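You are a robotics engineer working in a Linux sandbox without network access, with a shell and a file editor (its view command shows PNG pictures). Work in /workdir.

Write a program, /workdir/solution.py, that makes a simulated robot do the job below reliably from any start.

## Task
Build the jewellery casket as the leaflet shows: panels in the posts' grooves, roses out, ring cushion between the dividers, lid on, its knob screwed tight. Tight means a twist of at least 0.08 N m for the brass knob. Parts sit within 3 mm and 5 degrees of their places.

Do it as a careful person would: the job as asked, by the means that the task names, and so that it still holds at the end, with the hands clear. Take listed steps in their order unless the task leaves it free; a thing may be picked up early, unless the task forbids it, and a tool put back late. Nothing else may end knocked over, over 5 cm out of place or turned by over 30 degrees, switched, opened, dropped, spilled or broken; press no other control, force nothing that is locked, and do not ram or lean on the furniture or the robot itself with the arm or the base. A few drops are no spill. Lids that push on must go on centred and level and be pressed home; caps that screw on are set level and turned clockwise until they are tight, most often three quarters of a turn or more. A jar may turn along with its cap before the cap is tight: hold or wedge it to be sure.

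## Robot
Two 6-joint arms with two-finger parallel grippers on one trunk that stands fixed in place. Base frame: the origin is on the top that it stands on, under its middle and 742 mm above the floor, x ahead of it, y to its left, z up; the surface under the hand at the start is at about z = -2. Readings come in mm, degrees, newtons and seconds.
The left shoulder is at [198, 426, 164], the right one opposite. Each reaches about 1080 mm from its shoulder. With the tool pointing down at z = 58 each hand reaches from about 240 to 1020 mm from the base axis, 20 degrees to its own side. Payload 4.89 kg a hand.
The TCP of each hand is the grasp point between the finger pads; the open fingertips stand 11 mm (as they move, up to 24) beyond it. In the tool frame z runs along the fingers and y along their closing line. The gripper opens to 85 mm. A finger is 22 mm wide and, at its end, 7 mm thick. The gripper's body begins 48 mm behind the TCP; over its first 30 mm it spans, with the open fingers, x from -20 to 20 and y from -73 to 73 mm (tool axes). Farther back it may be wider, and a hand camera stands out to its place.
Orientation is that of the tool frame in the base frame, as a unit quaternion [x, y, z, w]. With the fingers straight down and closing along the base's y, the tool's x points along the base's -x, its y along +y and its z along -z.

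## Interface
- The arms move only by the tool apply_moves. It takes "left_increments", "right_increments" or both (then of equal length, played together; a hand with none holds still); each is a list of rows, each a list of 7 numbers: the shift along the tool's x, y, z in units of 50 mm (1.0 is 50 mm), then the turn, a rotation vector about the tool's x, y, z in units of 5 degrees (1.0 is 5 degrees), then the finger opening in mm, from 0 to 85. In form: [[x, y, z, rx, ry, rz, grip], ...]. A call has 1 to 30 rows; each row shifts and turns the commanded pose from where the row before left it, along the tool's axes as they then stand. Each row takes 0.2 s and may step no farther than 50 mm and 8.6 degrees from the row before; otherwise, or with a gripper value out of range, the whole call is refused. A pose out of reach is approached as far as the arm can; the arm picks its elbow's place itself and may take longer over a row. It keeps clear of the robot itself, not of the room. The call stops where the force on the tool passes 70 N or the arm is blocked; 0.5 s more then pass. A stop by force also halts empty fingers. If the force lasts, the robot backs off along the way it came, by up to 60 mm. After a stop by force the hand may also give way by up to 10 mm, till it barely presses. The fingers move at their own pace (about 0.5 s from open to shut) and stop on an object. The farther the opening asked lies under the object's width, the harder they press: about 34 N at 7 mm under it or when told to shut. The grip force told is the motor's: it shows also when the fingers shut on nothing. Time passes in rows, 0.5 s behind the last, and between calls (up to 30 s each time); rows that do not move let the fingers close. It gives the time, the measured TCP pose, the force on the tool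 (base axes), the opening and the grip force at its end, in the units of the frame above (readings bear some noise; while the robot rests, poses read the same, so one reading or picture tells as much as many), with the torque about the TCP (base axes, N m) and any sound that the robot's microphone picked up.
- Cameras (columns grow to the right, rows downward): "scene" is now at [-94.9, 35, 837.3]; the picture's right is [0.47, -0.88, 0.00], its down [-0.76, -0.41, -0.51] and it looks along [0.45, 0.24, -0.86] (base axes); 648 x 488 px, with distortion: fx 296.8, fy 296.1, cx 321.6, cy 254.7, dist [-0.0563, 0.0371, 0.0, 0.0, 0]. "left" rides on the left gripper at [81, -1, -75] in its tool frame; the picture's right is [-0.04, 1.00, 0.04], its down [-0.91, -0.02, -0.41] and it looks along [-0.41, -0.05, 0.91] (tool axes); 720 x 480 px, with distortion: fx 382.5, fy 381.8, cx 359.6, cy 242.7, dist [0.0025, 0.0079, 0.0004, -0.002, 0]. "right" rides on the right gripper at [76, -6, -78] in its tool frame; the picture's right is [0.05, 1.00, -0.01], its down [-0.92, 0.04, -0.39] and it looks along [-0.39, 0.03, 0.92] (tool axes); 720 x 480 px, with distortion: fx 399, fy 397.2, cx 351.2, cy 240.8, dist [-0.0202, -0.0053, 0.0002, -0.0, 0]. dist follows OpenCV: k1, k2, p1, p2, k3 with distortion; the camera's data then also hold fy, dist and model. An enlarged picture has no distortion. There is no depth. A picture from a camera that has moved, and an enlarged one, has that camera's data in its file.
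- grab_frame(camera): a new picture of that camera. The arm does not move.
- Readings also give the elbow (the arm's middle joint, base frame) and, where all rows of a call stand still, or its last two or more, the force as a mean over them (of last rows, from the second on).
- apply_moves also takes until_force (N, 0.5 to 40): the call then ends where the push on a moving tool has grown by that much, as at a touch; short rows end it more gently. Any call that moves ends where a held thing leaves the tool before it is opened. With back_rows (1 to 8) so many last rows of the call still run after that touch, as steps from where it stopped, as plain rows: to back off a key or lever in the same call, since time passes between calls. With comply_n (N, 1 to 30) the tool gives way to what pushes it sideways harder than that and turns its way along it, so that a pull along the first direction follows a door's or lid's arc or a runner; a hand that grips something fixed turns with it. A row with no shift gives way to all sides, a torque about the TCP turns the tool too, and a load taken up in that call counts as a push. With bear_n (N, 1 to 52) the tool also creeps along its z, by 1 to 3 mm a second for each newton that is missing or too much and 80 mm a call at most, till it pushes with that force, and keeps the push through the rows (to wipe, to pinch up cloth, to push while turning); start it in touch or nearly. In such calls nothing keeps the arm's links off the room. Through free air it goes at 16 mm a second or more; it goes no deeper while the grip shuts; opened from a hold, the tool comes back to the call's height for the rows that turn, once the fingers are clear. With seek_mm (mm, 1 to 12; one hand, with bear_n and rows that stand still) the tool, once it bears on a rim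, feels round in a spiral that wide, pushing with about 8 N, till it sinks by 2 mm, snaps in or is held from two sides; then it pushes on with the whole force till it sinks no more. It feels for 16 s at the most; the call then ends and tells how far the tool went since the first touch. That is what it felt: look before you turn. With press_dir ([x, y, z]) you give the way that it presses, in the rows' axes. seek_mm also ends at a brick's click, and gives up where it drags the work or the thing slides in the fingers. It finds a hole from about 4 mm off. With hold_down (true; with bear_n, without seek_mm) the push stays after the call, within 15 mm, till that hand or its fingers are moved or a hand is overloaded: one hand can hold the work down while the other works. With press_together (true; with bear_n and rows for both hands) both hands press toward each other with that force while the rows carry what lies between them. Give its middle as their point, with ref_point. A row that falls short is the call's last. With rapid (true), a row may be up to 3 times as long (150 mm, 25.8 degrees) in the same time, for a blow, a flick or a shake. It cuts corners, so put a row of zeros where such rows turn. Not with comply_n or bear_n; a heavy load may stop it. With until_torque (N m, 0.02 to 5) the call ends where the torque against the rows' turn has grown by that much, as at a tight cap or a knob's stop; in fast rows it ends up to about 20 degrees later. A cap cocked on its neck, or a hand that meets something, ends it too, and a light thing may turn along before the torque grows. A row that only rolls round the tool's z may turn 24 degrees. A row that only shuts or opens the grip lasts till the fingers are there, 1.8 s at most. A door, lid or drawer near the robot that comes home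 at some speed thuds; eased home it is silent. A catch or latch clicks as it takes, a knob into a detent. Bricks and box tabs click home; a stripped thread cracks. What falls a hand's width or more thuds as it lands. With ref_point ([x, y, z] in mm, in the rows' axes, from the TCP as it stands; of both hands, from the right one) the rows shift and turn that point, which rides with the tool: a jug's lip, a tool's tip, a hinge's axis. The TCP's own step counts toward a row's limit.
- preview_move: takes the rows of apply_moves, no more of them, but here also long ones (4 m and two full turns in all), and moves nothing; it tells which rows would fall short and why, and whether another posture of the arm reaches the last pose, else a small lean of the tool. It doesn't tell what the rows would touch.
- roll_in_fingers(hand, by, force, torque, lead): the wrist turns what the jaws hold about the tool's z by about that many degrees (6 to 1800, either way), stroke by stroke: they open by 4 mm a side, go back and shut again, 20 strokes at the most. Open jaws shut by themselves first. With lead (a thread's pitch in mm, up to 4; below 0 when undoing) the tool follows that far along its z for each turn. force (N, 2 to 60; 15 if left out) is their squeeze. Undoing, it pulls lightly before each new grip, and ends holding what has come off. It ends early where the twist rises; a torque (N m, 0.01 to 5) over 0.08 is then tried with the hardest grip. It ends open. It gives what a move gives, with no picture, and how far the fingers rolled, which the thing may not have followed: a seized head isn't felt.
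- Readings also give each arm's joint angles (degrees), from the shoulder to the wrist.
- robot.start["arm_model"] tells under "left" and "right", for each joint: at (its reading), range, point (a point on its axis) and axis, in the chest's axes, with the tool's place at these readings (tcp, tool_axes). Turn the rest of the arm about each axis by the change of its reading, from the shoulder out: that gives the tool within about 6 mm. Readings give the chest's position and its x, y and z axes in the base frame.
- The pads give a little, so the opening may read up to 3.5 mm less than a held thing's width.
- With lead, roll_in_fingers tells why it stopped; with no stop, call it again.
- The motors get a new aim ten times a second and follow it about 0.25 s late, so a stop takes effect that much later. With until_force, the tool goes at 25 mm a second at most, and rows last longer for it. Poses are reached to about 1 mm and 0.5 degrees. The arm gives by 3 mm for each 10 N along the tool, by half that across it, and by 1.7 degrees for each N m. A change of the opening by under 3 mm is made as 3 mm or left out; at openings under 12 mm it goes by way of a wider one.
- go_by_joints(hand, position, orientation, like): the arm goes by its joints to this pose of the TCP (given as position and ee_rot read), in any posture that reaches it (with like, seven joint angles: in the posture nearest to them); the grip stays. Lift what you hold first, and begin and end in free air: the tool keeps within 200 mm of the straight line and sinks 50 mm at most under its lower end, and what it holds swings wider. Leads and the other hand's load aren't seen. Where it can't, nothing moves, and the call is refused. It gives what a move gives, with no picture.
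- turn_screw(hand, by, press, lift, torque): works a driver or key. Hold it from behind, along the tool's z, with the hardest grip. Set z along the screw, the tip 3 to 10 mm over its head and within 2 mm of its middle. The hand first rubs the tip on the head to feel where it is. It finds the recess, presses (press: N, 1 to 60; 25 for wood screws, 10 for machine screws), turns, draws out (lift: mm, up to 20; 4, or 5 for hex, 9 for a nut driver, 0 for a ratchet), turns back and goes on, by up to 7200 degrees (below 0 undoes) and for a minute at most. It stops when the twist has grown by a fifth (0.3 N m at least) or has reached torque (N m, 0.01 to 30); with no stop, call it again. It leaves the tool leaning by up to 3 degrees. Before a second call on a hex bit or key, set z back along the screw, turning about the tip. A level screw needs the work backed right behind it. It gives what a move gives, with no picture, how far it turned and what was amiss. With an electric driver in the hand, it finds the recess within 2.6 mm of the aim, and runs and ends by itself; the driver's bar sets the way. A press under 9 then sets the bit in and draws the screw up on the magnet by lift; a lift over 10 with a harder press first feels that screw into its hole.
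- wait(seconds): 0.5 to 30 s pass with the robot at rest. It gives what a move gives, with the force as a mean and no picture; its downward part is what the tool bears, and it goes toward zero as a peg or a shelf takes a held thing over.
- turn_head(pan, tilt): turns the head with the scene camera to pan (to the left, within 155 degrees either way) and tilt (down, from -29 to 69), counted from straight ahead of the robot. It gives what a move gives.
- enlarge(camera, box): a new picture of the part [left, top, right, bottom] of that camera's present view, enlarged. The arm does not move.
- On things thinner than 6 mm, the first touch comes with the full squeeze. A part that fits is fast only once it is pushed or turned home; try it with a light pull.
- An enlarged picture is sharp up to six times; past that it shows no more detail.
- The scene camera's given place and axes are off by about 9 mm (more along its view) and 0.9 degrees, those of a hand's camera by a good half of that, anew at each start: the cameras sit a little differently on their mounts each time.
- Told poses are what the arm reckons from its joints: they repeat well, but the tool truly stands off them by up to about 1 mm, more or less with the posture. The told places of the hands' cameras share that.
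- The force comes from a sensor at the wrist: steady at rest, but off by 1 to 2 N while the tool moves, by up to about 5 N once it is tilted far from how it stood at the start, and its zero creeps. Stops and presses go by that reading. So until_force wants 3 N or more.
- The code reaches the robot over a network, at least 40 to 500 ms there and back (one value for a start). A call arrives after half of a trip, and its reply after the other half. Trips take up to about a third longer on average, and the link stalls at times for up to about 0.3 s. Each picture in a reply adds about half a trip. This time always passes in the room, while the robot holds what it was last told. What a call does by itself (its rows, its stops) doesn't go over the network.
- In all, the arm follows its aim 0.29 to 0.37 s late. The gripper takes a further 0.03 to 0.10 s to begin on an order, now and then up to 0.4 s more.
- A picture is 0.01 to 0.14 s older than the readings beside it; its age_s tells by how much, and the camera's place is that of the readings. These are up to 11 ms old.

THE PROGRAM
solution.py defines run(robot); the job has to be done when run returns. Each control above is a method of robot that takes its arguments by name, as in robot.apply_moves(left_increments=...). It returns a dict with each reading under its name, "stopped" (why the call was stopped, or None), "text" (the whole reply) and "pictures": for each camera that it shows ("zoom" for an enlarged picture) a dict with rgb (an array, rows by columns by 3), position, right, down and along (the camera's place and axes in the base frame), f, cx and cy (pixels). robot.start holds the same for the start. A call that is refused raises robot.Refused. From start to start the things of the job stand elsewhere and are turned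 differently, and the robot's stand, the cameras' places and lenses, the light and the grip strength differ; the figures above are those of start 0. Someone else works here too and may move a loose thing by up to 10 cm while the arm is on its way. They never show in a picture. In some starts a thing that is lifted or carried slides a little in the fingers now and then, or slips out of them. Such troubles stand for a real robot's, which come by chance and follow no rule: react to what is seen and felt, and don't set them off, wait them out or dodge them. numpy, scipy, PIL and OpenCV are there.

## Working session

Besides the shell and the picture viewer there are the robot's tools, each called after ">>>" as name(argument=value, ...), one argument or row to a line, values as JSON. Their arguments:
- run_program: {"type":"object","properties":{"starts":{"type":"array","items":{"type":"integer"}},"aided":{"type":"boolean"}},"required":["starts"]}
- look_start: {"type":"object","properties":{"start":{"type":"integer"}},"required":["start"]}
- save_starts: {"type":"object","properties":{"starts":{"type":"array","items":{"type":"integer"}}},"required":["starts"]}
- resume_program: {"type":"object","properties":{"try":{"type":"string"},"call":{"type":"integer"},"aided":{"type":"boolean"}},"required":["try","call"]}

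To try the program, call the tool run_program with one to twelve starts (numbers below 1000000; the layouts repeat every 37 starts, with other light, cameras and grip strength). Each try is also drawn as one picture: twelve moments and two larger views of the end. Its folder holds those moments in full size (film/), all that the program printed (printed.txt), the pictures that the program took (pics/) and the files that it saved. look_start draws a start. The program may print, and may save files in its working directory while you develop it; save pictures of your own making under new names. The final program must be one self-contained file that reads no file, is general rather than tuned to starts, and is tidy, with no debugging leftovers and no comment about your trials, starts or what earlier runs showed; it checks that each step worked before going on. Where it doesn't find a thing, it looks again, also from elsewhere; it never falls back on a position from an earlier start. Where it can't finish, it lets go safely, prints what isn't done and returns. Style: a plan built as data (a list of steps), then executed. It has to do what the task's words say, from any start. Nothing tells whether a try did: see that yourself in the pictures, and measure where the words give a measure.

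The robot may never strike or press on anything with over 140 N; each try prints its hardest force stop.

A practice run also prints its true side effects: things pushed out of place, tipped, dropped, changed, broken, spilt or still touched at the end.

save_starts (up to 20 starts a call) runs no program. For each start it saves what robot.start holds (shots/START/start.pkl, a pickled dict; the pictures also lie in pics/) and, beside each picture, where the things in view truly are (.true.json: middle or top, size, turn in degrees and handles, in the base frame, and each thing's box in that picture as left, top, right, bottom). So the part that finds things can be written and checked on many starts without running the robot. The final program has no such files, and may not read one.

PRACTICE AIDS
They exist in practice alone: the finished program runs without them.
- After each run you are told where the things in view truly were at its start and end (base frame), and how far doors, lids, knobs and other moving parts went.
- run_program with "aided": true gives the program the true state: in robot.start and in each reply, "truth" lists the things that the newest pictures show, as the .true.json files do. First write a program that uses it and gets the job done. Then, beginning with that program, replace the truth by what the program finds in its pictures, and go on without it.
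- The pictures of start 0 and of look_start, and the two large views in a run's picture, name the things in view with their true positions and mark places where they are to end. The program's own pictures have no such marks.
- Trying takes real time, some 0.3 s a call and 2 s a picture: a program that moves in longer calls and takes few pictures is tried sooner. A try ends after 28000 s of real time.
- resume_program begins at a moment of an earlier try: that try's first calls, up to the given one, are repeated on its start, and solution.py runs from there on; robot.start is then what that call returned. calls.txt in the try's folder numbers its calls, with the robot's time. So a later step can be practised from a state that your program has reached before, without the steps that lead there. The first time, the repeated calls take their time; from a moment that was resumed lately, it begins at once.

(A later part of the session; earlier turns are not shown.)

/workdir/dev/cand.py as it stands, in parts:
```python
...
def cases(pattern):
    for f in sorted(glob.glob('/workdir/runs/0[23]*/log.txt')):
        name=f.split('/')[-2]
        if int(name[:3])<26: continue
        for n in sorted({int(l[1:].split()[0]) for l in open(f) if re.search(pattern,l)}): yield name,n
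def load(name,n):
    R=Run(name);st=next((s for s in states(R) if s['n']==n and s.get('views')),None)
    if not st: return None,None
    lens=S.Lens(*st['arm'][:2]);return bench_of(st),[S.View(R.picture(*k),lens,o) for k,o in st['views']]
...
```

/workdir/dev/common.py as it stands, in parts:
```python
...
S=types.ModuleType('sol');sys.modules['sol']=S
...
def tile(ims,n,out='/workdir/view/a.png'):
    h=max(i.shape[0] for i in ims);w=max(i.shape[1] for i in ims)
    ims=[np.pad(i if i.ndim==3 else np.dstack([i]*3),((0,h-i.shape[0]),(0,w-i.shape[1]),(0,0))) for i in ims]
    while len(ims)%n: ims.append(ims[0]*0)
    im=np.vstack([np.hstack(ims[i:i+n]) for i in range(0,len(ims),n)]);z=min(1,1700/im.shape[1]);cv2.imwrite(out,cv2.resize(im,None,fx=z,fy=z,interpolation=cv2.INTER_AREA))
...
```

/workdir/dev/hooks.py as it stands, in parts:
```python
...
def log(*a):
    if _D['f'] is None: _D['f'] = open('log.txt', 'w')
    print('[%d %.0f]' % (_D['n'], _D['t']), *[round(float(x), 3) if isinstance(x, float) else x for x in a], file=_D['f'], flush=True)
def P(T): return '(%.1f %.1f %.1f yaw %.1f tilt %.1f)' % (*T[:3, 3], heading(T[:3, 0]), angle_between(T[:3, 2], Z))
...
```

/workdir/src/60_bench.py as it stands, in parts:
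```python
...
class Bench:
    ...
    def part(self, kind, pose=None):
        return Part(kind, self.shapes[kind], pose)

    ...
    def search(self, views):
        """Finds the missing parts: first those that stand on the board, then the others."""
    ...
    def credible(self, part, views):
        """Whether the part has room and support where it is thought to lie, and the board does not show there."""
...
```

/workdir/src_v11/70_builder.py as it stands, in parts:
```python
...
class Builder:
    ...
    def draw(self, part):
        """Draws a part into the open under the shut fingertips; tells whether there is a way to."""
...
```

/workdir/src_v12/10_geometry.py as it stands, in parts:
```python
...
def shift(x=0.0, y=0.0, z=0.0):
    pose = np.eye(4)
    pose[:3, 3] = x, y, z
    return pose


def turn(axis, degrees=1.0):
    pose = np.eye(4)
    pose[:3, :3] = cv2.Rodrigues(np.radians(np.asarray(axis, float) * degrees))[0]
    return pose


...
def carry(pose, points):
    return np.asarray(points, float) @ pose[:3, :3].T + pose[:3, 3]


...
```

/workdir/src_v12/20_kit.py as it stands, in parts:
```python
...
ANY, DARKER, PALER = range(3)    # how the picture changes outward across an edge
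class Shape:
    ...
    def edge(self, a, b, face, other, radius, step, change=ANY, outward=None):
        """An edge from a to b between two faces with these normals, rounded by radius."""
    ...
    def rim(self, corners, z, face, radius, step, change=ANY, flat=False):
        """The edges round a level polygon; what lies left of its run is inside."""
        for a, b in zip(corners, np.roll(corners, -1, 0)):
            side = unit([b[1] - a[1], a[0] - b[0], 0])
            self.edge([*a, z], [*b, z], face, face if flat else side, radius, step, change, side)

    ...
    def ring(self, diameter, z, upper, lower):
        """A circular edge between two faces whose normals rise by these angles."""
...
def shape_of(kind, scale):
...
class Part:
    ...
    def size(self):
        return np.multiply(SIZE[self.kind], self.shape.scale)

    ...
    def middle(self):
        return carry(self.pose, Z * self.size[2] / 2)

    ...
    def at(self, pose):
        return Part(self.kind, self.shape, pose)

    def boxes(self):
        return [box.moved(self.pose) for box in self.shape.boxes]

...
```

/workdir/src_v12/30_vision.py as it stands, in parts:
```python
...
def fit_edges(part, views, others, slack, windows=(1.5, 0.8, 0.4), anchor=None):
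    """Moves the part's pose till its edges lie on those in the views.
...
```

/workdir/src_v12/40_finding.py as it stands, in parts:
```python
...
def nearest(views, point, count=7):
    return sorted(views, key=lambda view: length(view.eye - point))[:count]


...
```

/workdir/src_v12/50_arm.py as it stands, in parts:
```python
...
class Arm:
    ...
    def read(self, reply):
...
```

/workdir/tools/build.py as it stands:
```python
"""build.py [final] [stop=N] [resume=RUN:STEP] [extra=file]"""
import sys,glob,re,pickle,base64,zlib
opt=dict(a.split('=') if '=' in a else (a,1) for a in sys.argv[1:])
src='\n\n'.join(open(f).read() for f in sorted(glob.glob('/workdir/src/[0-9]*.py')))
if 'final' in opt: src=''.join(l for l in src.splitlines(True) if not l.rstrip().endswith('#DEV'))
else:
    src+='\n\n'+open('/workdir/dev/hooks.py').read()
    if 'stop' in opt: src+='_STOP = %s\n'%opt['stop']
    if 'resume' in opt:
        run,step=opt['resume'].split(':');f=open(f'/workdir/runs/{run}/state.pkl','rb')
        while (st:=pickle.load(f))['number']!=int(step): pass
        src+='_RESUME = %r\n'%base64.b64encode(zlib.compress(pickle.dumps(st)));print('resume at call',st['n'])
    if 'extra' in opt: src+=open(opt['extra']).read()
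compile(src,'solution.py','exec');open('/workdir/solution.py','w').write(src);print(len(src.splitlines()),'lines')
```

>>> resume_program(
  try="040_start254",
  call=1408,
)

```text
start 254: the program ran to its end; ended at 2661 s after 315 calls; force stops 0; side effects: none; picture: runs/041_start254/film.png
truly, at the start (base frame, mm): corner post middle [340.0, 442.0, 33.0], turned 48.0 degrees; corner post middle [306.0, 404.0, 33.0], turned 147.0 degrees; corner post middle [272.0, 367.0, 33.0], turned -123.0 degrees; corner post middle [197.0, 288.0, 32.0], turned -163.0 degrees; long rose panel middle [564.0, 438.0, 26.0], turned 48.0 degrees; long rose panel middle [598.0, 408.0, 26.0], turned 48.0 degrees; short rose panel middle [498.0, 498.0, 26.0], turned -101.0 degrees; short rose panel middle [544.0, 456.0, 26.0], turned 41.0 degrees; divider middle [411.0, 569.0, 19.0], turned 46.0 degrees; divider middle [463.0, 512.0, 19.0], turned 80.0 degrees; ring cushion middle [190.0, 214.0, 17.0], turned -142.0 degrees; casket lid middle [282.0, 90.0, 23.0], turned -138.0 degrees; brass knob middle [133.0, 141.0, 15.0], turned 0.0 degrees; casket leaflet middle [566.0, 130.0, 126.0], turned -134.0 degrees; casket plinth middle [393.0, 291.0, 14.0], turned -132.0 degrees; blue work board middle [365.0, 317.0, 4.0], turned -132.0 degrees
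truly, at the end (base frame, mm): corner post middle [378.0, 198.0, 38.0], turned 48.0 degrees; corner post middle [302.0, 268.0, 39.0], turned -42.0 degrees; short rose panel middle [340.0, 233.0, 44.0], turned -43.0 degrees; casket lid middle [392.0, 290.0, 74.0], turned -135.0 degrees; brass knob middle [392.0, 290.0, 88.0], turned 146.0 degrees; casket plinth middle [393.0, 291.0, 14.0], turned -132.0 degrees; blue work board middle [365.0, 317.0, 4.0], turned -132.0 degrees; casket leaflet middle [566.0, 130.0, 126.0], turned -134.0 degrees
lay the ring cushion between the dividers: there was no room to grip the cushion
lay the ring cushion between the dividers: the hand fell short of its aim
The casket is built.
```

```bash
cd /workdir && grep -n "TROUBLE" -B7 -A2 runs/041_start254/log.txt | cut -c1-200; python tools/build.py resume=040_start237:24 stop=90
```

```text
12-[16 2073] settle 1 0.79 [ 0.32  0.46 -0.04  0.11  0.    0.39]
13-[17 2076] feel 32.3 of 32.0 False 4.0 [ 0.4  0.3 -0.6] [-0.07 -0.03 -0.01] [ 0.66  0.2  -0.11 -0.19]
14-[18 2078] gripped 36.0 [0.7 0.3 0.4]
15-[19 2082] feel -16.0 of -16.0 False 5.0 [ 0.5 -0.1 -0.6] [-0.01 -0.08 -0.  ] [-0.26  0.15  0.    0.  ]
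16-[23 2092] feel 15.3 of 15.5 False 4.0 [ 0.1  0.5 -0.3] [ 0.02  0.06 -0.01] [ 0.24 -0.49 -0.13  0.24]
17-[24 2098] feel 14.3 of 18.2 True 3.5 [-0.1  0.6  1.4] [-0.05  0.08 -0.02] [ 0.1  -0.36  0.02  0.09]
18-[25 2099] opened 44.8 [ 0.3  0.7 -0.1]
19:[26 2102] TROUBLE there was no room to grip the cushion 
20-[28 2104] ==== PLAN 3 find the parts
21-[73 2150] ==== STEP 2 survey
--
42-[82 2166] measure long panel 0.95 0.95 [-0.35 -0.12  0.    0.06  0.    0.08] (430.6 256.4 18.6 yaw -131.8 tilt 0.4)
43-[82 2166] measure long panel 0.86 0.86 [ 0.04  0.26 -0.03  0.    0.    0.11] (355.0 324.3 19.2 yaw 47.9 tilt 0.1)
44-[82 2166] fitting 0.121 0.002 0.217 [-0.42  0.33  0.66 -0.09  0.14 -0.17 -0.03  0.08]
45-[90 2177] measure cushion 0.74 0.72 [-0.96 -0.17  1.25  2.28  5.01  0.2 ] (207.1 225.5 1.8 yaw 138.4 tilt 2.7)
46-[90 2177] measure cushion 0.77 0.77 [ 0.08  0.12 -0.09  0.08 -0.08  0.02] (206.9 225.4 1.7 yaw 138.4 tilt 2.6)
47-[92 2182] settle 1 0.76 [-0.07  0.55  0.39  0.24  0.19  0.06]
48-[93 2185] feel 23.5 of 31.6 False 4.0 [0.7 0.8 0.2] [-0.02  0.15 -0.02] [ 0.12 -0.5  -0.1   0.07]
49:[93 2185] TROUBLE the hand fell short of its aim 
50-[94 2187] opened 50.4 [0.8 0.7 0.1]
51-[97 2191] ==== PLAN 3 find the parts
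resume at call 1114
2468 lines
```

>>> resume_program(
  try="040_start237",
  call=1114,
)

```text
start 237: the program ran to its end; ended at 2139 s after 463 calls; force stops 0; side effects: none; picture: runs/042_start237/film.png
truly, at the start (base frame, mm): corner post middle [405.0, 394.0, 37.0], turned 131.0 degrees; corner post middle [356.0, 383.0, 36.0], turned 145.0 degrees; corner post middle [305.0, 314.0, 36.0], turned -144.0 degrees; corner post middle [298.0, 252.0, 36.0], turned -89.0 degrees; long rose panel middle [611.0, 389.0, 30.0], turned 42.0 degrees; long rose panel middle [660.0, 336.0, 30.0], turned 42.0 degrees; short rose panel middle [508.0, 502.0, 30.0], turned -138.0 degrees; short rose panel middle [571.0, 443.0, 30.0], turned -108.0 degrees; divider middle [599.0, 402.0, 23.0], turned -138.0 degrees; divider middle [523.0, 467.0, 23.0], turned 30.0 degrees; ring cushion middle [218.0, 206.0, 21.0], turned 146.0 degrees; casket lid middle [292.0, 66.0, 27.0], turned 43.0 degrees; brass knob middle [154.0, 133.0, 19.0], turned 145.0 degrees; blue work board middle [418.0, 267.0, 8.0], turned -138.0 degrees; casket plinth middle [444.0, 238.0, 18.0], turned -138.0 degrees; casket leaflet middle [606.0, 74.0, 130.0], turned -137.0 degrees
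truly, at the end (base frame, mm): corner post middle [537.0, 253.0, 42.0], turned 131.0 degrees; corner post middle [422.0, 148.0, 42.0], turned 42.0 degrees; corner post middle [353.0, 223.0, 42.0], turned -48.0 degrees; short rose panel middle [503.0, 291.0, 48.0], turned 132.0 degrees; short rose panel middle [387.0, 186.0, 48.0], turned -47.0 degrees; casket lid middle [445.0, 238.0, 77.0], turned 42.0 degrees; brass knob middle [528.0, 364.0, 19.0], turned 148.0 degrees; casket plinth middle [445.0, 238.0, 18.0], turned -138.0 degrees; blue work board middle [418.0, 267.0, 8.0], turned -138.0 degrees; casket leaflet middle [606.0, 74.0, 130.0], turned -137.0 degrees
start the knob on its stud: no knob stands ready
start the knob on its stud: no knob stands ready
start the knob on its stud: no knob stands ready
start the knob on its stud: no knob stands ready
start the knob on its stud: no knob stands ready
start the knob on its stud: no knob stands ready
start the knob on its stud: no knob stands ready
start the knob on its stud: no knob stands ready
Not done: start the knob on its stud; screw the knob tight
```

```bash
cd /workdir && cp solution_033_final.py.txt solution.py; grep "TROUBLE\|PUSH\|pushed\|ASIDE\|HAND OVER\|fallen" runs/042_start237/log.txt | cut -c1-200
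```

```text
[0 0] TROUBLE no knob stands ready 
[47 1505] fallen [('knob', 0.54, [429, 165, 92], 179)]
[112 1505] ASIDE knob (428.5 165.2 104.3 yaw 52.4 tilt 178.8) pitch 180 cost 10.0 (529.9 364.9 34.9 yaw 12.5 tilt 180.0)
[176 1710] fallen [('knob', 0.47, [529, 364, 20], 179)]
[176 1710] TROUBLE no knob stands ready 
[223 1778] fallen [('knob', 0.48, [529, 364, 19], 179)]
[223 1778] TROUBLE no knob stands ready 
[270 1844] fallen [('knob', 0.45, [528, 364, 20], 178)]
[270 1844] TROUBLE no knob stands ready 
[317 1911] fallen [('knob', 0.46, [529, 365, 18], 5)]
[317 1911] TROUBLE no knob stands ready 
[364 1979] fallen [('knob', 0.47, [528, 364, 20], 179)]
[364 1979] TROUBLE no knob stands ready 
[411 2042] fallen [('knob', 0.46, [528, 364, 20], 178)]
[411 2042] TROUBLE no knob stands ready 
[458 2108] fallen [('knob', 0.49, [528, 364, 20], 178)]
[458 2108] TROUBLE no knob stands ready 
```

```bash
cd /workdir && sed -n 1,200p src/20_kit.py; cat > dev/t10.py <<'E'
from cand import *
ims=[]
for name,n,true in [('042_start237',176,(528,364,19)),('042_start237',270,(528,364,19)),('040_start237',1114,(428,165,92))]:
    B,views=load(name,n)
    m=B.part('knob');p=m.at(S.shift(*true)@S.turn(S.X,180)@S.shift(z=-m.size[2]/2))
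    near=S.nearest(views,p.middle)
    f=S.fit_edges(p,near,B.boxes(),S.ANY_WAY,(3.,1.5,.7));print(name,n,'true fit %.2f'%f.score,S.P(f.pose),B.credible(p.at(f.pose),views))
    i=[draw(v,[p.at(f.pose)],B.boxes(),crop=336) for v in near[:5]];ims+=i+[i[0]*0]*(5-len(i))
tile(ims,5)
E
python dev/t10.py
```

```text
# ---------------------------------------------------------------------------- the kit
# The parts' proportions; the kit's true size is measured as one scale factor.
# Each part's frame lies in the middle of its foot, z up as it stands in the casket.

SIZE = {
    "plinth": (199.0, 143.0, 24.6),
    "post": (17.8, 17.8, 62.6),
    "long panel": (148.0, 3.87, 49.5),
    "short panel": (92.6, 3.87, 49.5),
    "divider": (96.9, 3.87, 33.7),
    "cushion": (36.6, 95.0, 29.5),
    "lid": (190.7, 135.0, 13.9),
    "knob": (23.8, 23.8, 25.7),
}
PANELS = ("long panel", "short panel")
BOARDS = PANELS + ("divider",)
TENON, TENON_LENGTH = 10.0, 13.0
GROOVE, GROOVE_DEPTH = 4.9, 4.4
DECK, DECK_SIZE = 18.3, (192.6, 137.0)
SOCKET, SOCKET_AT = 11.0, (79.47, 51.63)
PAD_EDGES, PAD_HALF_WIDTH = (19.66, 24.07, 69.76), 48.3
LID_PLUG, INLAY, STUD, STUD_LENGTH = 5.9, (169.44, 59.98), 4.8, 7.9
LID_REST = 9.9
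KNOB_PROFILE = ((15.8, 0), (10.0, 5.0), (11.0, 10.0), (23.8, 11.8), (23.8, 22.5), (17.8, 25.7))    # diameter, height

# The work board, in the frame in which the plinth lies on it: +y runs toward the leaflet.
BOARD, BOARD_MIDDLE, BOARD_THICKNESS = (675.0, 308.0), (0.0, -39.7), 9.0
HOLDERS = [(x, -144.0) for x in (-77.4, -25.8, 25.8, 77.4)]
SLOTS = [(x, -154.2 + 45.75 * n) for x in (-260.2, -196.9) for n in range(6)]
FITTINGS = (    # x, y, width, depth, height
    [(x, y, 27.5, 27.5, 13.5) for x, y in HOLDERS]
    + [(x, y + side, 11.5, 9.0, 10.0) for x, y in SLOTS for side in (-6.8, 6.8)]
    + [(x, 29.0, 8.0, 79.0, LID_REST) for x in (175.0, 274.0)])

ANY, DARKER, PALER = range(3)    # how the picture changes outward across an edge


class Shape:
    """A part as solid boxes and as points along its edges."""

    def __init__(self, scale):
        self.scale = scale
        self.boxes = []
        self.edges = np.zeros((0, 17))

    def box(self, a, b):
        self.boxes.append(Box.between(np.multiply(a, self.scale), np.multiply(b, self.scale)))

    def add(self, shape, pose):
        edges = shape.edges.copy()
        edges[:, :15] = (edges[:, :15].reshape(-1, 3) @ pose[:3, :3].T).reshape(-1, 15)
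        edges[:, :3] += pose[:3, 3]
        self.edges = np.vstack([self.edges, edges])
        self.boxes += [box.moved(pose) for box in shape.boxes]

    def edge(self, a, b, face, other, radius, step, change=ANY, outward=None):
        """An edge from a to b between two faces with these normals, rounded by radius."""
        a, b = np.asarray(a, float), np.asarray(b, float)
        span = length(b - a)
        trim = min(radius + 0.8, span / 2) / span
        at = np.linspace(trim, 1 - trim, int(np.ceil(span * (1 - 2 * trim) / step)) + 1)
        outward = other if outward is None else outward
        rest = np.r_[unit(b - a), face, other, outward, radius * self.scale, change]
        rows = [np.r_[(a + (b - a) * t) * self.scale, rest] for t in at]
        self.edges = np.vstack([self.edges, rows])

    def rim(self, corners, z, face, radius, step, change=ANY, flat=False):
        """The edges round a level polygon; what lies left of its run is inside."""
        for a, b in zip(corners, np.roll(corners, -1, 0)):
            side = unit([b[1] - a[1], a[0] - b[0], 0])
            self.edge([*a, z], [*b, z], face, face if flat else side, radius, step, change, side)

    def prism(self, corners, low, high, radius, step):
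        corners = np.asarray(corners, float)
        self.rim(corners, high, Z, radius, step)
        self.rim(corners, low, -Z, radius, step)
        runs = np.roll(corners, -1, 0) - corners
        sides = unit(np.c_[runs[:, 1], -runs[:, 0], np.zeros(len(runs))])
        for corner, before, after in zip(corners, np.roll(sides, 1, 0), sides):
            if np.cross(before, after)[2] > 0:
                self.edge([*corner, low], [*corner, high], before, after, radius, 2 * step)

    def block(self, width, depth, low, high, radius, step):
        self.box((-width / 2, -depth / 2, low), (width / 2, depth / 2, high))
        self.prism(SQUARE * (width / 2, depth / 2), low, high, radius, step)

    def ring(self, diameter, z, upper, lower):
        """A circular edge between two faces whose normals rise by these angles."""
        for degrees in range(0, 360, 10):
            out, along = turn(Z, degrees)[:3, :2].T
            faces = [out * np.cos(rise) + Z * np.sin(rise) for rise in np.radians([upper, lower])]
            point = out * diameter / 2 + Z * z
            self.edge(point - along / 2, point + along / 2, *faces, 0, 1)


def post_shape(shape):
    """The grooves open toward +x and +y."""
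    half, top = SIZE["post"][0] / 2, SIZE["post"][2]
    lip, floor = GROOVE / 2, half - GROOVE_DEPTH
    shape.prism([(-half, -half), (half, -half), (half, -lip), (floor, -lip), (floor, lip),
                 (half, lip), (half, half), (lip, half), (lip, floor), (-lip, floor),
                 (-lip, half), (-half, half)], TENON_LENGTH, top, 0.4, 1.5)
    for a, b in (((-half, -half), (floor, floor)), ((-half, -half), (half, -lip)),
                 ((-half, -half), (-lip, half)), ((lip, lip), (half, half))):
        shape.box((*a, TENON_LENGTH), (*b, top))
    shape.block(TENON, TENON, 0, TENON_LENGTH + 1, 0.8, 1.5)


def plinth_shape(shape):
    width, depth, top = SIZE["plinth"]
    deck = np.divide(DECK_SIZE, 2)
    shape.box((-width / 2, -depth / 2, 0), (width / 2, depth / 2, 5))
    shape.box((*-deck, 0), (*deck, DECK))
    for corner in SQUARE:
        shape.rim(corner * SOCKET_AT + SQUARE[::-1] * SOCKET / 2, DECK, Z, 0.4, 2, DARKER)
    inner, near, far = PAD_EDGES
    for a, b in ((-far, -near), (-inner, inner), (near, far)):
        shape.box((a, -PAD_HALF_WIDTH, DECK), (b, PAD_HALF_WIDTH, top))
        shape.rim(SQUARE * ((b - a) / 2, PAD_HALF_WIDTH) + ((a + b) / 2, 0), top, Z, 1.0, 4, PALER)


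def lid_shape(shape):
    width, depth, top = SIZE["lid"]
    shape.block(width, depth, LID_PLUG, top, 2.0, 8)
    plug = np.subtract(SOCKET_AT, 3)
    shape.box((*-plug, 0), (*plug, LID_PLUG))
    shape.box((-STUD / 2, -STUD / 2, top), (STUD / 2, STUD / 2, top + STUD_LENGTH))
    shape.rim(SQUARE * INLAY / 2, top, Z, 0, 2, DARKER, flat=True)


def knob_shape(shape):
    profile = np.divide(KNOB_PROFILE, (2, 1))
    rises = [-90] + [heading((up, -out)) for out, up in np.diff(profile, axis=0)] + [90]
    for (radius, z), lower, upper in zip(profile, rises, rises[1:]):
        if upper > lower:
            shape.ring(2 * radius, z, upper, lower)
    for (a, low), (b, high), rise in zip(profile, profile[1:], rises[1:]):
        for x, y in np.multiply(((0.46, 0.19), (0.35, 0.35), (0.19, 0.46)), a + b):
            shape.box((-x, -y, low), (x, y, high))
        for degrees in range(0, 360, 20):
            faces = [(turn(Z, degrees + aside) @ turn(Y, -rise))[:3, 0] for aside in (-10, 10)]
            shape.edge(*carry(turn(Z, degrees), [(a, 0, low), (b, 0, high)]), *faces, 1.0, 1.0)


def shape_of(kind, scale):
    shape = Shape(scale)
    special = {"post": post_shape, "plinth": plinth_shape, "lid": lid_shape, "knob": knob_shape}
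    if kind in special:
        special[kind](shape)
    else:
        width, depth, top = SIZE[kind]
        shape.block(width, depth, 0, top, 4.0 if kind == "cushion" else 0.4, 3)
    return shape


def seats_of(kind, scale):
    """The places of a kind of part on the plinth, each as the list of poses that are right for it.

    A panel's roses face its +y."""
    x, y = np.multiply(SOCKET_AT, scale)
    deck, walls = DECK * scale, (DECK + SIZE["post"][2] - TENON_LENGTH) * scale
    if kind == "post":
        return [[shift(i * x, j * y, deck - TENON_LENGTH * scale) @ turn(Z, 180 + 90 * n)]
                for n, (i, j) in enumerate(SQUARE)]
    if kind == "long panel":
        return [[turn(Z, yaw) @ shift(0, y, deck)] for yaw in (0, 180)]
    if kind == "short panel":
        return [[turn(Z, yaw) @ shift(0, x, deck)] for yaw in (90, 270)]
    slot = (PAD_EDGES[0] + PAD_EDGES[1]) / 2 * scale
    spots = {"divider": [shift(-slot, 0, deck) @ turn(Z, 90), shift(slot, 0, deck) @ turn(Z, 90)],
             "cushion": [shift(z=SIZE["plinth"][2] * scale)],
             "lid": [shift(z=walls - LID_PLUG * scale)],
             "knob": [shift(z=walls + (SIZE["lid"][2] - LID_PLUG) * scale)]}[kind]
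    return [[spot @ turn(Z, yaw) for yaw in range(0, 360, 30 if kind == "knob" else 180)]
            for spot in spots]


@dataclass(eq=False)
class Part:
    kind: str
    shape: Shape
    pose: np.ndarray
    roses: float = 0.0    # how clearly a panel's roses have been seen on its +y face

    @property
    def size(self):
        return np.multiply(SIZE[self.kind], self.shape.scale)

    @property
    def middle(self):
        return carry(self.pose, Z * self.size[2] / 2)

    @property
    def top(self):
        return carry(self.pose, Z * self.size[2])

    @property
    def tilt(self):
        return angle_between(self.pose[:3, 2], Z)

042_start237 176 true fit 0.45 (528.6 364.5 32.9 yaw 3.4 tilt 178.9) True
042_start237 270 true fit 0.46 (528.5 364.5 32.2 yaw -3.7 tilt 178.5) True
040_start237 1114 true fit 0.54 (428.5 165.5 105.0 yaw 22.9 tilt 179.9) True
```

View /workdir/view/a.png

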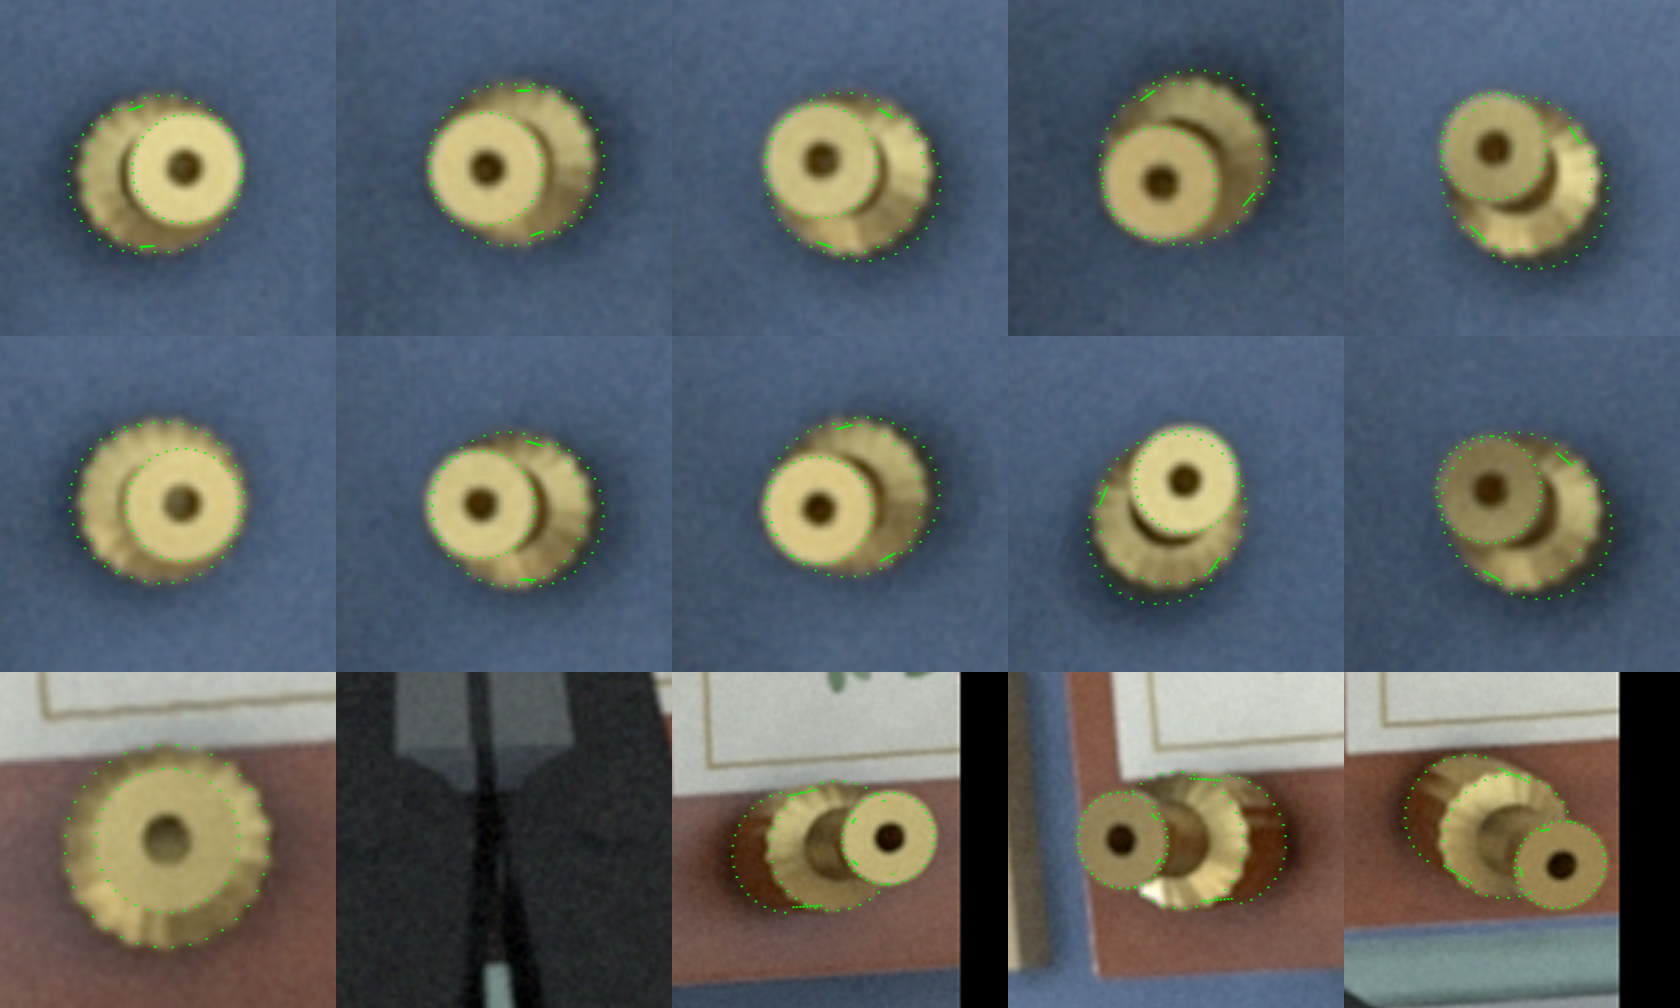

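```bash
cd /workdir && python - <<'E'
def sub(p,old,new):
    s=open(p).read();assert s.count(old)==1,(p,old,s.count(old));open(p,'w').write(s.replace(old,new))
sub('src/20_kit.py',"""            shape.edge(*carry(turn(Z, degrees), [(a, 0, low), (b, 0, high)]), *faces, 1.0, 1.0)
""","""            shape.edge(*carry(turn(Z, degrees), [(a, 0, low), (b, 0, high)]), *faces, 1.0, 1.0)
    bore = [turn(Z, degrees)[:2, 0] * BORE / 2 for degrees in range(0, 360, 12)]
    shape.rim(bore, 0, -Z, 0, 1, PALER, flat=True)
""")
sub('src/20_kit.py',"LID_REST = 9.9\n","LID_REST, BORE = 9.9, 5.2\n")
E
cat > dev/knob2.py <<'E'
from cand import *
from multiprocessing import Pool
C=[c for c in cases(r"fallen \[\('knob") ]
for name in ('040_start237','042_start237','040_start249','040_start255'):
    C+=[(name,n) for n in sorted({int(l[1:].split()[0]) for l in open(f'/workdir/runs/{name}/log.txt') if "fallen [('knob" in l})][:5]
C=C[-22:]
def one(c):
    B,views=load(*c)
    if not B: return '%s -'%(c,),[]
    B.loose=[p for p in B.loose if p.kind!='knob'];t=time.time();B.search(views)
    old=[l.split('fallen')[1].strip() for l in open(f'/workdir/runs/{c[0]}/log.txt') if l.startswith('[%d '%c[1]) and 'fallen' in l][0]
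    ps=[p for p in B.loose if p.kind=='knob']
    if not ps: return '%s none   was %s'%(c,old),[]
    p=ps[0];near=S.nearest(views,p.middle);f=S.fit_edges(p,near,B.boxes(p),S.ANY_WAY,(.7,))
    return '%s %.2f %s tilt %.0f %.0fs  was %s'%(c,f.score,p.middle.round(),p.tilt,time.time()-t,old),[draw(v,[p],B.boxes(p),crop=200) for v in near[:3:2]]
cv2.setNumThreads(1);ims=[]
with Pool(2) as P:
    for s,i in P.imap(one,C): print(s,flush=True);ims+=i
tile(ims,8)
E
time python dev/knob2.py 2>&1 | tail -30
```

```text
('032_start232', 1185) 0.50 [461. 401.  22.] tilt 101 25s  was [('knob', 0.57, [460, 401, 18], 101)]
('037_start238', 1291) 0.53 [167.  95.  13.] tilt 8 23s  was [('knob', 0.59, [166, 95, 13], 179)]
('037_start238', 1375) 0.62 [267.  89.  12.] tilt 92 20s  was [('knob', 0.66, [267, 89, 12], 92)]
('037_start238', 1510) 0.64 [254.  97.  11.] tilt 72 24s  was [('knob', 0.65, [254, 97, 11], 72)]
('037_start238', 1653) 0.56 [166.  65.  13.] tilt 70 22s  was [('knob', 0.59, [166, 65, 13], 71)]
('040_start237', 1114) none   was [('knob', 0.43, [190, -82, 9], 88)]
('040_start237', 1161) none   was [('knob', 0.35, [192, -80, 12], 86)]
('040_start237', 1208) none   was [('knob', 0.41, [191, -77, 15], 85)]
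('040_start237', 1255) none   was [('knob', 0.46, [189, -81, 10], 84)]
('040_start237', 1302) none   was [('knob', 0.39, [169, -39, 89], 73)]
('042_start237', 47) none   was [('knob', 0.54, [429, 165, 92], 179)]
('042_start237', 176) none   was [('knob', 0.47, [529, 364, 20], 179)]
('042_start237', 223) none   was [('knob', 0.48, [529, 364, 19], 179)]
('042_start237', 270) none   was [('knob', 0.45, [528, 364, 20], 178)]
('042_start237', 317) none   was [('knob', 0.46, [529, 365, 18], 5)]
('040_start249', 1141) none   was [('knob', 0.49, [326, 176, 14], 1)]
('040_start249', 1188) none   was [('knob', 0.48, [326, 176, 15], 179)]
('040_start249', 1235) none   was [('knob', 0.57, [326, 176, 15], 180)]
('040_start249', 2022) 0.55 [304.  89.  14.] tilt 8 19s  was [('knob', 0.66, [304, 89, 15], 179)]
('040_start249', 2576) 0.58 [220. 233.  14.] tilt 91 21s  was [('knob', 0.61, [220, 231, 14], 91)]
('040_start255', 946) none   was [('knob', 0.56, [214, 263, 13], 93)]
('040_start255', 1098) 0.66 [292. 168.  12.] tilt 69 25s  was [('knob', 0.68, [292, 167, 12], 69)]
real	4m22.737s
user	8m27.337s
sys	0m5.919s
```

View /workdir/view/a.png

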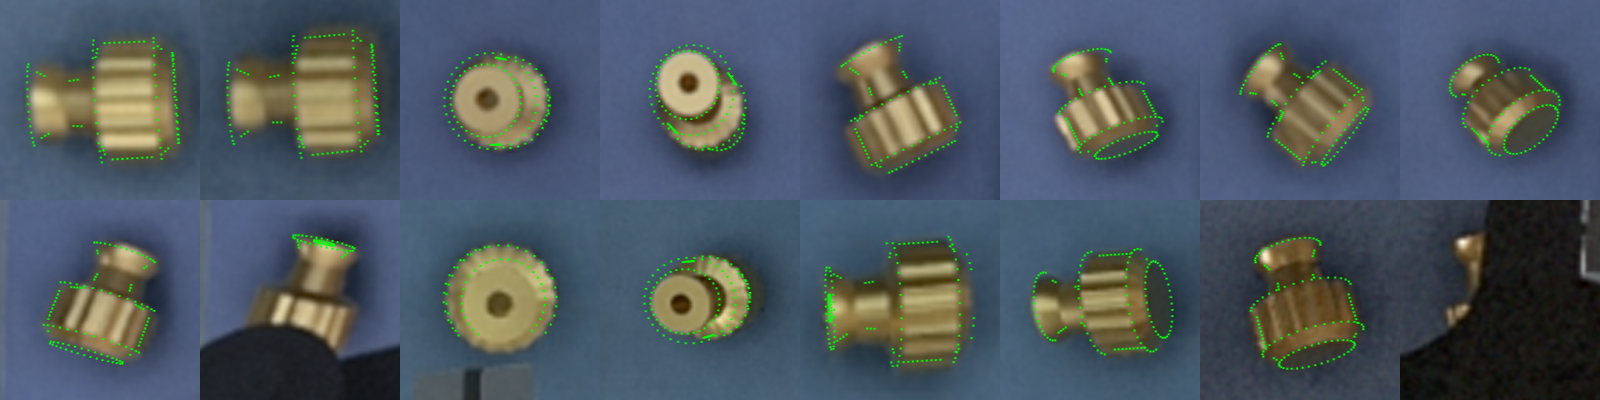

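```bash
cd /workdir && sed -n 85,208p src/30_vision.py
```

```text
def tones_of(rgb):
    """Brightness, redness and blueness, as logarithms: shade changes only the first."""
    red, green, blue = np.moveaxis(np.log(rgb + 10.0), -1, 0)
    return np.stack([(red + green + blue) / 3, red - green, blue - green], -1)


@dataclass
class Lens:
    """Where a hand camera is told to sit on the tool, and how it truly stands off that."""
    mount: np.ndarray
    correction: np.ndarray


# ---------------------------------------------------------------------------- edge fitting

def outline(part, view, others):
    """The part's edge points that the view shows, with the direction along and across each."""
    edges, rotation = part.shape.edges, part.pose[:3, :3].T
    points = carry(part.pose, edges[:, :3])
    along, face, other, outward = (edges[:, i:i + 3] @ rotation for i in (3, 6, 9, 12))
    radius, change = edges[:, 15:16], edges[:, 16]
    sight = unit(view.eye - points)
    across = unit(np.cross(along, sight))
    front, other_front = dot(face, sight) > 0, dot(other, sight) > 0
    crease = (front & other_front)[:, None]
    across *= np.where(dot(across, np.where(crease, outward, face + other)) < 0, -1, 1)[:, None]
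    keep = (front | other_front) & (np.abs(dot(along, sight)) < 0.97)
    keep &= ~crease[:, 0] | (radius[:, 0] < 0.9)
    blockers = [box.grown(-0.1) for box in part.boxes()] + list(others)
    keep[keep] = view.shows((points + 0.5 * sight)[keep], blockers)
    points = points + radius * (np.where(crease, unit(face + other), across) - face - other)
    return points[keep], along[keep], across[keep], change[keep]


class Profiles:
    """How sharply one picture changes on short lines across a part's expected edges."""

    def __init__(self, part, view, others, reach):
        self.points, along, self.across, change = outline(part, view, others)
        self.count = len(self.points)
        if not self.count:
            return
        self.pixel = np.median((self.points - view.eye) @ view.pose[:3, 2]) / view.focal[0]
        self.step = max(self.pixel / 2, 0.06)
        steps = int(np.ceil(reach / self.step)) + 6
        self.offsets = np.arange(-steps, steps + 1) * self.step
        lines = self.points[:, None] + self.across[:, None] * self.offsets[:, None]
        spread = np.linspace(-1, 1, 5)[:, None] * max(0.7, 1.5 * self.pixel)
        tones = tones_of(view.colours(lines[:, :, None] + along[:, None, None] * spread).mean(2))
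        slope = ndimage.gaussian_filter1d(tones, 1.5, axis=1, order=1) * 6
        self.strength = np.select([change[:, None] == DARKER, change[:, None] == PALER],
                                  [-slope[..., 0], -slope[..., 0] - 1.5 * slope[..., 2]],
                                  length(slope * (1.0, 1.6, 1.0)))

    def peaks(self, expected, window):
        """The offset and strength of the best edge near the expected offset on each line."""
        s = self.strength
        crest = (s[:, 1:-1] >= s[:, :-2]) & (s[:, 1:-1] > s[:, 2:]) & (s[:, 1:-1] > 0.06)
        nearness = np.exp(-0.5 * ((self.offsets[1:-1] - expected[:, None]) / max(window, self.pixel)) ** 2)
        best = (crest * np.minimum(s[:, 1:-1], 0.7) * nearness).argmax(1)
        rows = np.arange(self.count)
        before, peak, after = s[rows, best], s[rows, best + 1], s[rows, best + 2]
        between = np.clip((before - after) / (2 * (before - 2 * peak + after) - 1e-9), -0.5, 0.5)
        return self.offsets[best + 1] + between * self.step, peak * crest[rows, best]

    def expected(self, change):
        return dot(carry(change, self.points) - self.points, self.across)

    def agreement(self, change):
        """For each line, how clear an edge lies just where the moved part would have it: 0 to 1."""
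        expected = self.expected(change)
        found, strength = self.peaks(expected, 0.4)
        miss = (found - expected) / max(0.3, 0.7 * self.pixel)
        return np.clip(strength / 0.2, 0, 1) * np.exp(-0.5 * miss ** 2)


@dataclass
class Fit:
    pose: np.ndarray
    score: float      # the share of the expected edges that the pictures bear out
    worst: float      # that share in the poorest picture
    ends: float       # that share among the edges that tell where the part lies along its length

    def __lt__(self, other):
        return self.score < other.score


def fit_edges(part, views, others, slack, windows=(1.5, 0.8, 0.4), anchor=None):
    """Moves the part's pose till its edges lie on those in the views.

    slack tells how far the pose may be off the anchor, as six_of does, about the part's middle."""
    to_middle = shift(z=part.size[2] / 2)
    anchor = (part.pose if anchor is None else anchor) @ to_middle
    stiffness = np.diag(1 / np.square(slack))
    lines, change = [], np.eye(4)
    for window in windows:
        part = part.at(change @ part.pose)
        lines = [Profiles(part, view, others, 2 * window) for view in views]
        lines = [line for line in lines if line.count]
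        if not lines:
            return Fit(part.pose, 0.0, 0.0, 0.0)
        start = middle = part.pose @ to_middle
        change = np.eye(4)
        for narrowing in (1.0, 1.0, 0.7, 0.5, 0.4):
            normal, pull = stiffness.copy(), -stiffness @ six_of(inverse(anchor) @ middle)
            for line in lines:
                expected = line.expected(change)
                found, strength = line.peaks(expected, window * max(narrowing, 0.7))
                noise = np.hypot(0.1, 0.4 * line.pixel)
                miss = found - expected
                weight = np.clip(strength / 0.4, 0, 1) ** 2 / (4 * noise ** 2)
                weight /= (1 + (miss / max(window * narrowing, 2 * noise)) ** 2) ** 2
                across = line.across @ middle[:3, :3]
                rows = np.c_[across, np.radians(np.cross(carry(inverse(start), line.points), across))]
                normal += rows.T @ (rows * weight[:, None])
                pull += rows.T @ (miss * weight)
            middle = middle @ motion(np.linalg.solve(normal, pull))
            change = middle @ inverse(start)
    agreements = [line.agreement(change) for line in lines]
    score = np.concatenate(agreements).mean()
    worst = min([score] + [each.mean() for each in agreements if len(each) > 20])
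    telling = np.concatenate([line.across @ part.pose[:3, part.size.argmax()] for line in lines]) ** 2
    ends = (telling @ np.concatenate(agreements) + score) / (telling.sum() + 1)
    return Fit(trued(change @ part.pose), score, worst, ends)
```

```bash
cd /workdir && python - <<'E'
def sub(p,old,new):
    s=open(p).read();assert s.count(old)==1,(p,old,s.count(old));open(p,'w').write(s.replace(old,new))
sub('src/20_kit.py',"""    bore = [turn(Z, degrees)[:2, 0] * BORE / 2 for degrees in range(0, 360, 12)]
    shape.rim(bore, 0, -Z, 0, 1, PALER, flat=True)
""","""    shape.ring(BORE, 0, -90, -90)
""")
E
sed -i 's/PALER/BROWNER/g' src/*.py; grep -n BROWNER src/*.py | cut -c1-140; time python dev/knob2.py 2>&1 | tail -30
```

```text
src/20_kit.py:35:ANY, DARKER, BROWNER = range(3)    # how the picture changes outward across an edge
src/20_kit.py:119:        shape.rim(SQUARE * ((b - a) / 2, PAD_HALF_WIDTH) + ((a + b) / 2, 0), top, Z, 1.0, 4, BROWNER)
src/30_vision.py:135:        self.strength = np.select([change[:, None] == DARKER, change[:, None] == BROWNER],
('032_start232', 1185) 0.56 [460. 401.  18.] tilt 101 25s  was [('knob', 0.57, [460, 401, 18], 101)]
('037_start238', 1291) 0.63 [166.  94.  13.] tilt 179 22s  was [('knob', 0.59, [166, 95, 13], 179)]
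('037_start238', 1375) 0.64 [267.  89.  12.] tilt 92 21s  was [('knob', 0.66, [267, 89, 12], 92)]
('037_start238', 1510) 0.64 [254.  97.  11.] tilt 72 26s  was [('knob', 0.65, [254, 97, 11], 72)]
('037_start238', 1653) 0.59 [166.  65.  13.] tilt 70 23s  was [('knob', 0.59, [166, 65, 13], 71)]
('040_start237', 1114) 0.57 [429. 165.  92.] tilt 180 25s  was [('knob', 0.43, [190, -82, 9], 88)]
('040_start237', 1161) none   was [('knob', 0.35, [192, -80, 12], 86)]
('040_start237', 1208) 0.59 [428. 166.  92.] tilt 179 23s  was [('knob', 0.41, [191, -77, 15], 85)]
('040_start237', 1255) 0.56 [429. 165.  92.] tilt 179 24s  was [('knob', 0.46, [189, -81, 10], 84)]
('040_start237', 1302) 0.58 [429. 165.  92.] tilt 180 26s  was [('knob', 0.39, [169, -39, 89], 73)]
('042_start237', 47) 0.54 [429. 165.  92.] tilt 180 25s  was [('knob', 0.54, [429, 165, 92], 179)]
('042_start237', 176) none   was [('knob', 0.47, [529, 364, 20], 179)]
('042_start237', 223) none   was [('knob', 0.48, [529, 364, 19], 179)]
('042_start237', 270) none   was [('knob', 0.45, [528, 364, 20], 178)]
('042_start237', 317) none   was [('knob', 0.46, [529, 365, 18], 5)]
('040_start249', 1141) 0.68 [326. 177.  15.] tilt 179 22s  was [('knob', 0.49, [326, 176, 14], 1)]
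('040_start249', 1188) 0.65 [326. 177.  15.] tilt 179 22s  was [('knob', 0.48, [326, 176, 15], 179)]
('040_start249', 1235) 0.63 [326. 177.  15.] tilt 179 21s  was [('knob', 0.57, [326, 176, 15], 180)]
('040_start249', 2022) 0.77 [305.  90.  15.] tilt 179 19s  was [('knob', 0.66, [304, 89, 15], 179)]
('040_start249', 2576) 0.63 [220. 232.  14.] tilt 90 21s  was [('knob', 0.61, [220, 231, 14], 91)]
('040_start255', 946) 0.60 [214. 264.  12.] tilt 92 22s  was [('knob', 0.56, [214, 263, 13], 93)]
('040_start255', 1098) 0.66 [292. 168.  12.] tilt 69 25s  was [('knob', 0.68, [292, 167, 12], 69)]
real	4m28.462s
user	8m34.233s
sys	0m5.602s
```

View /workdir/view/a.png

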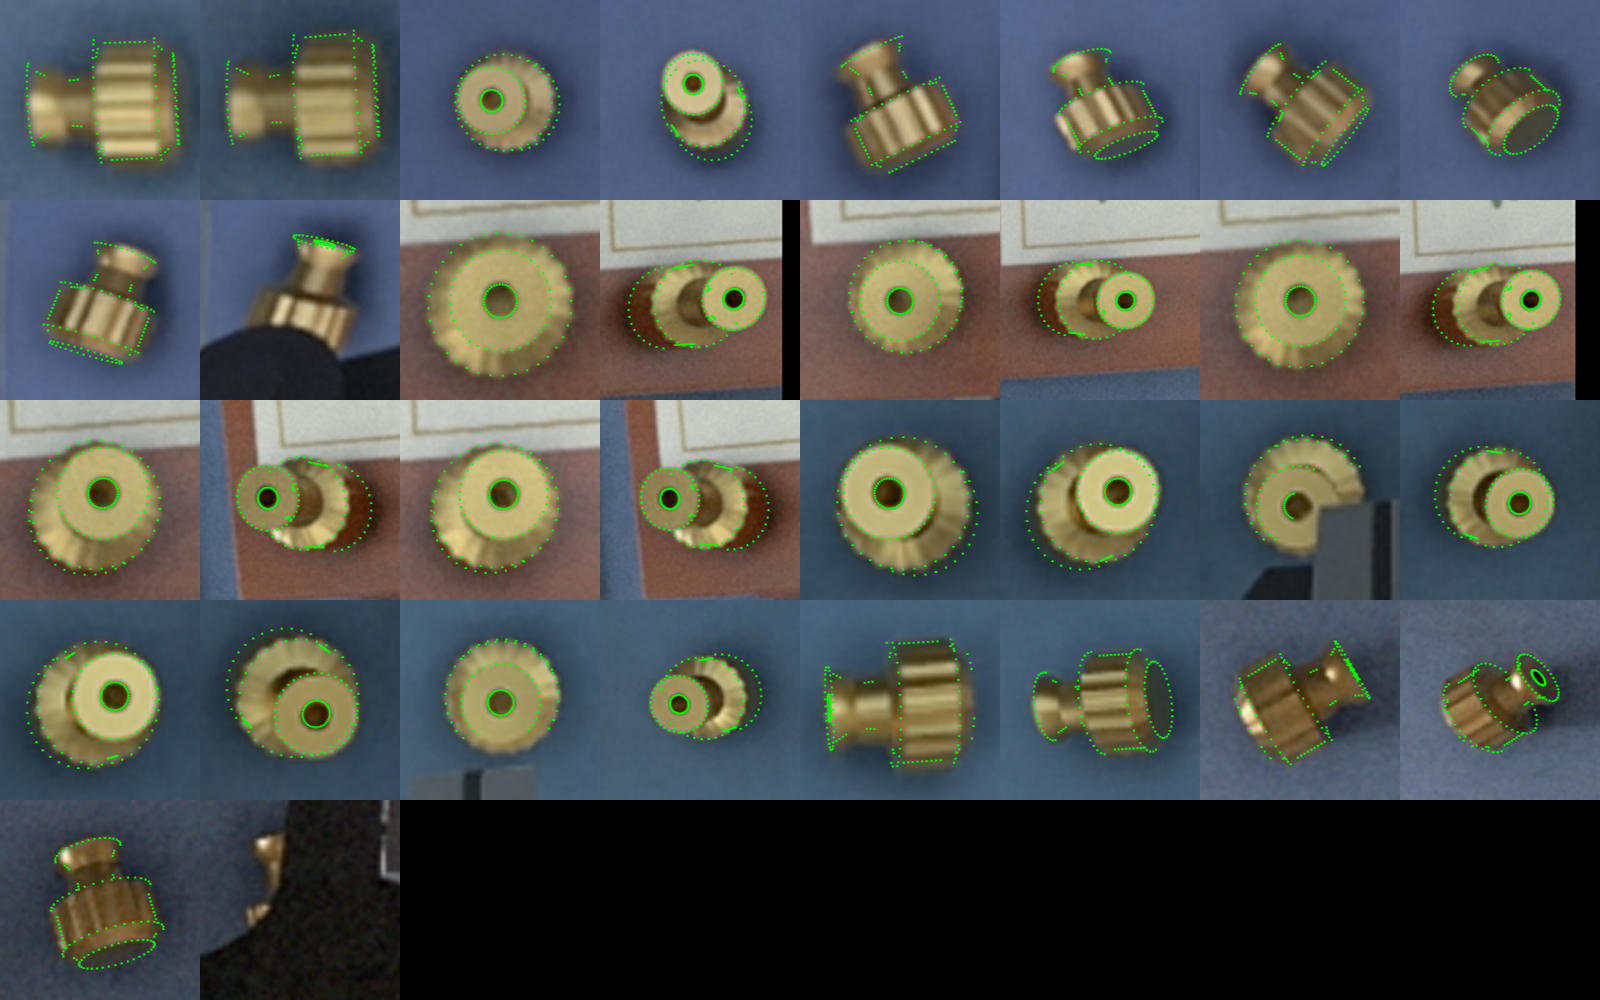

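```bash
cd /workdir && cat > dev/t10.py <<'E'
from cand import *
ims=[]
for name,n,true in [('042_start237',176,(528,364,19)),('042_start237',270,(528,364,19)),('040_start237',1161,(428,165,92)),('040_start249',1141,(326,177,15)),('037_start238',1291,(166,94,13))]:
    B,views=load(name,n);out=[]
    for d in (4.2,4.5,4.8,5.2,5.5):
        S.BORE=d;m=S.Part('knob',S.shape_of('knob',B.scale),None);p=m.at(S.shift(*true)@S.turn(S.X,180)@S.shift(z=-m.size[2]/2))
        near=S.nearest(views,p.middle)
        f=S.fit_edges(p,near,B.boxes(),S.ANY_WAY,(3.,1.5,.7));out.append('%.1f: %.2f'%(d,f.score))
    print(name,n,'scale %.3f'%B.scale,out,B.credible(p.at(f.pose),views))
E
python dev/t10.py
```

```text
042_start237 176 scale 0.988 ['4.2: 0.55', '4.5: 0.56', '4.8: 0.52', '5.2: 0.47', '5.5: 0.44'] True
042_start237 270 scale 0.988 ['4.2: 0.55', '4.5: 0.52', '4.8: 0.49', '5.2: 0.44', '5.5: 0.38'] True
040_start237 1161 scale 0.988 ['4.2: 0.58', '4.5: 0.60', '4.8: 0.60', '5.2: 0.57', '5.5: 0.54'] True
040_start249 1141 scale 0.957 ['4.2: 0.66', '4.5: 0.67', '4.8: 0.70', '5.2: 0.68', '5.5: 0.63'] True
037_start238 1291 scale 0.993 ['4.2: 0.67', '4.5: 0.67', '4.8: 0.67', '5.2: 0.64', '5.5: 0.61'] True
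```

```bash
cd /workdir && sed -i 's/^LID_REST, BORE = 9.9, 5.2/LID_REST, BORE = 9.9, 4.5/' src/20_kit.py && python tools/build.py resume=040_start237:24 stop=90
```

```text
resume at call 1114
2469 lines
```

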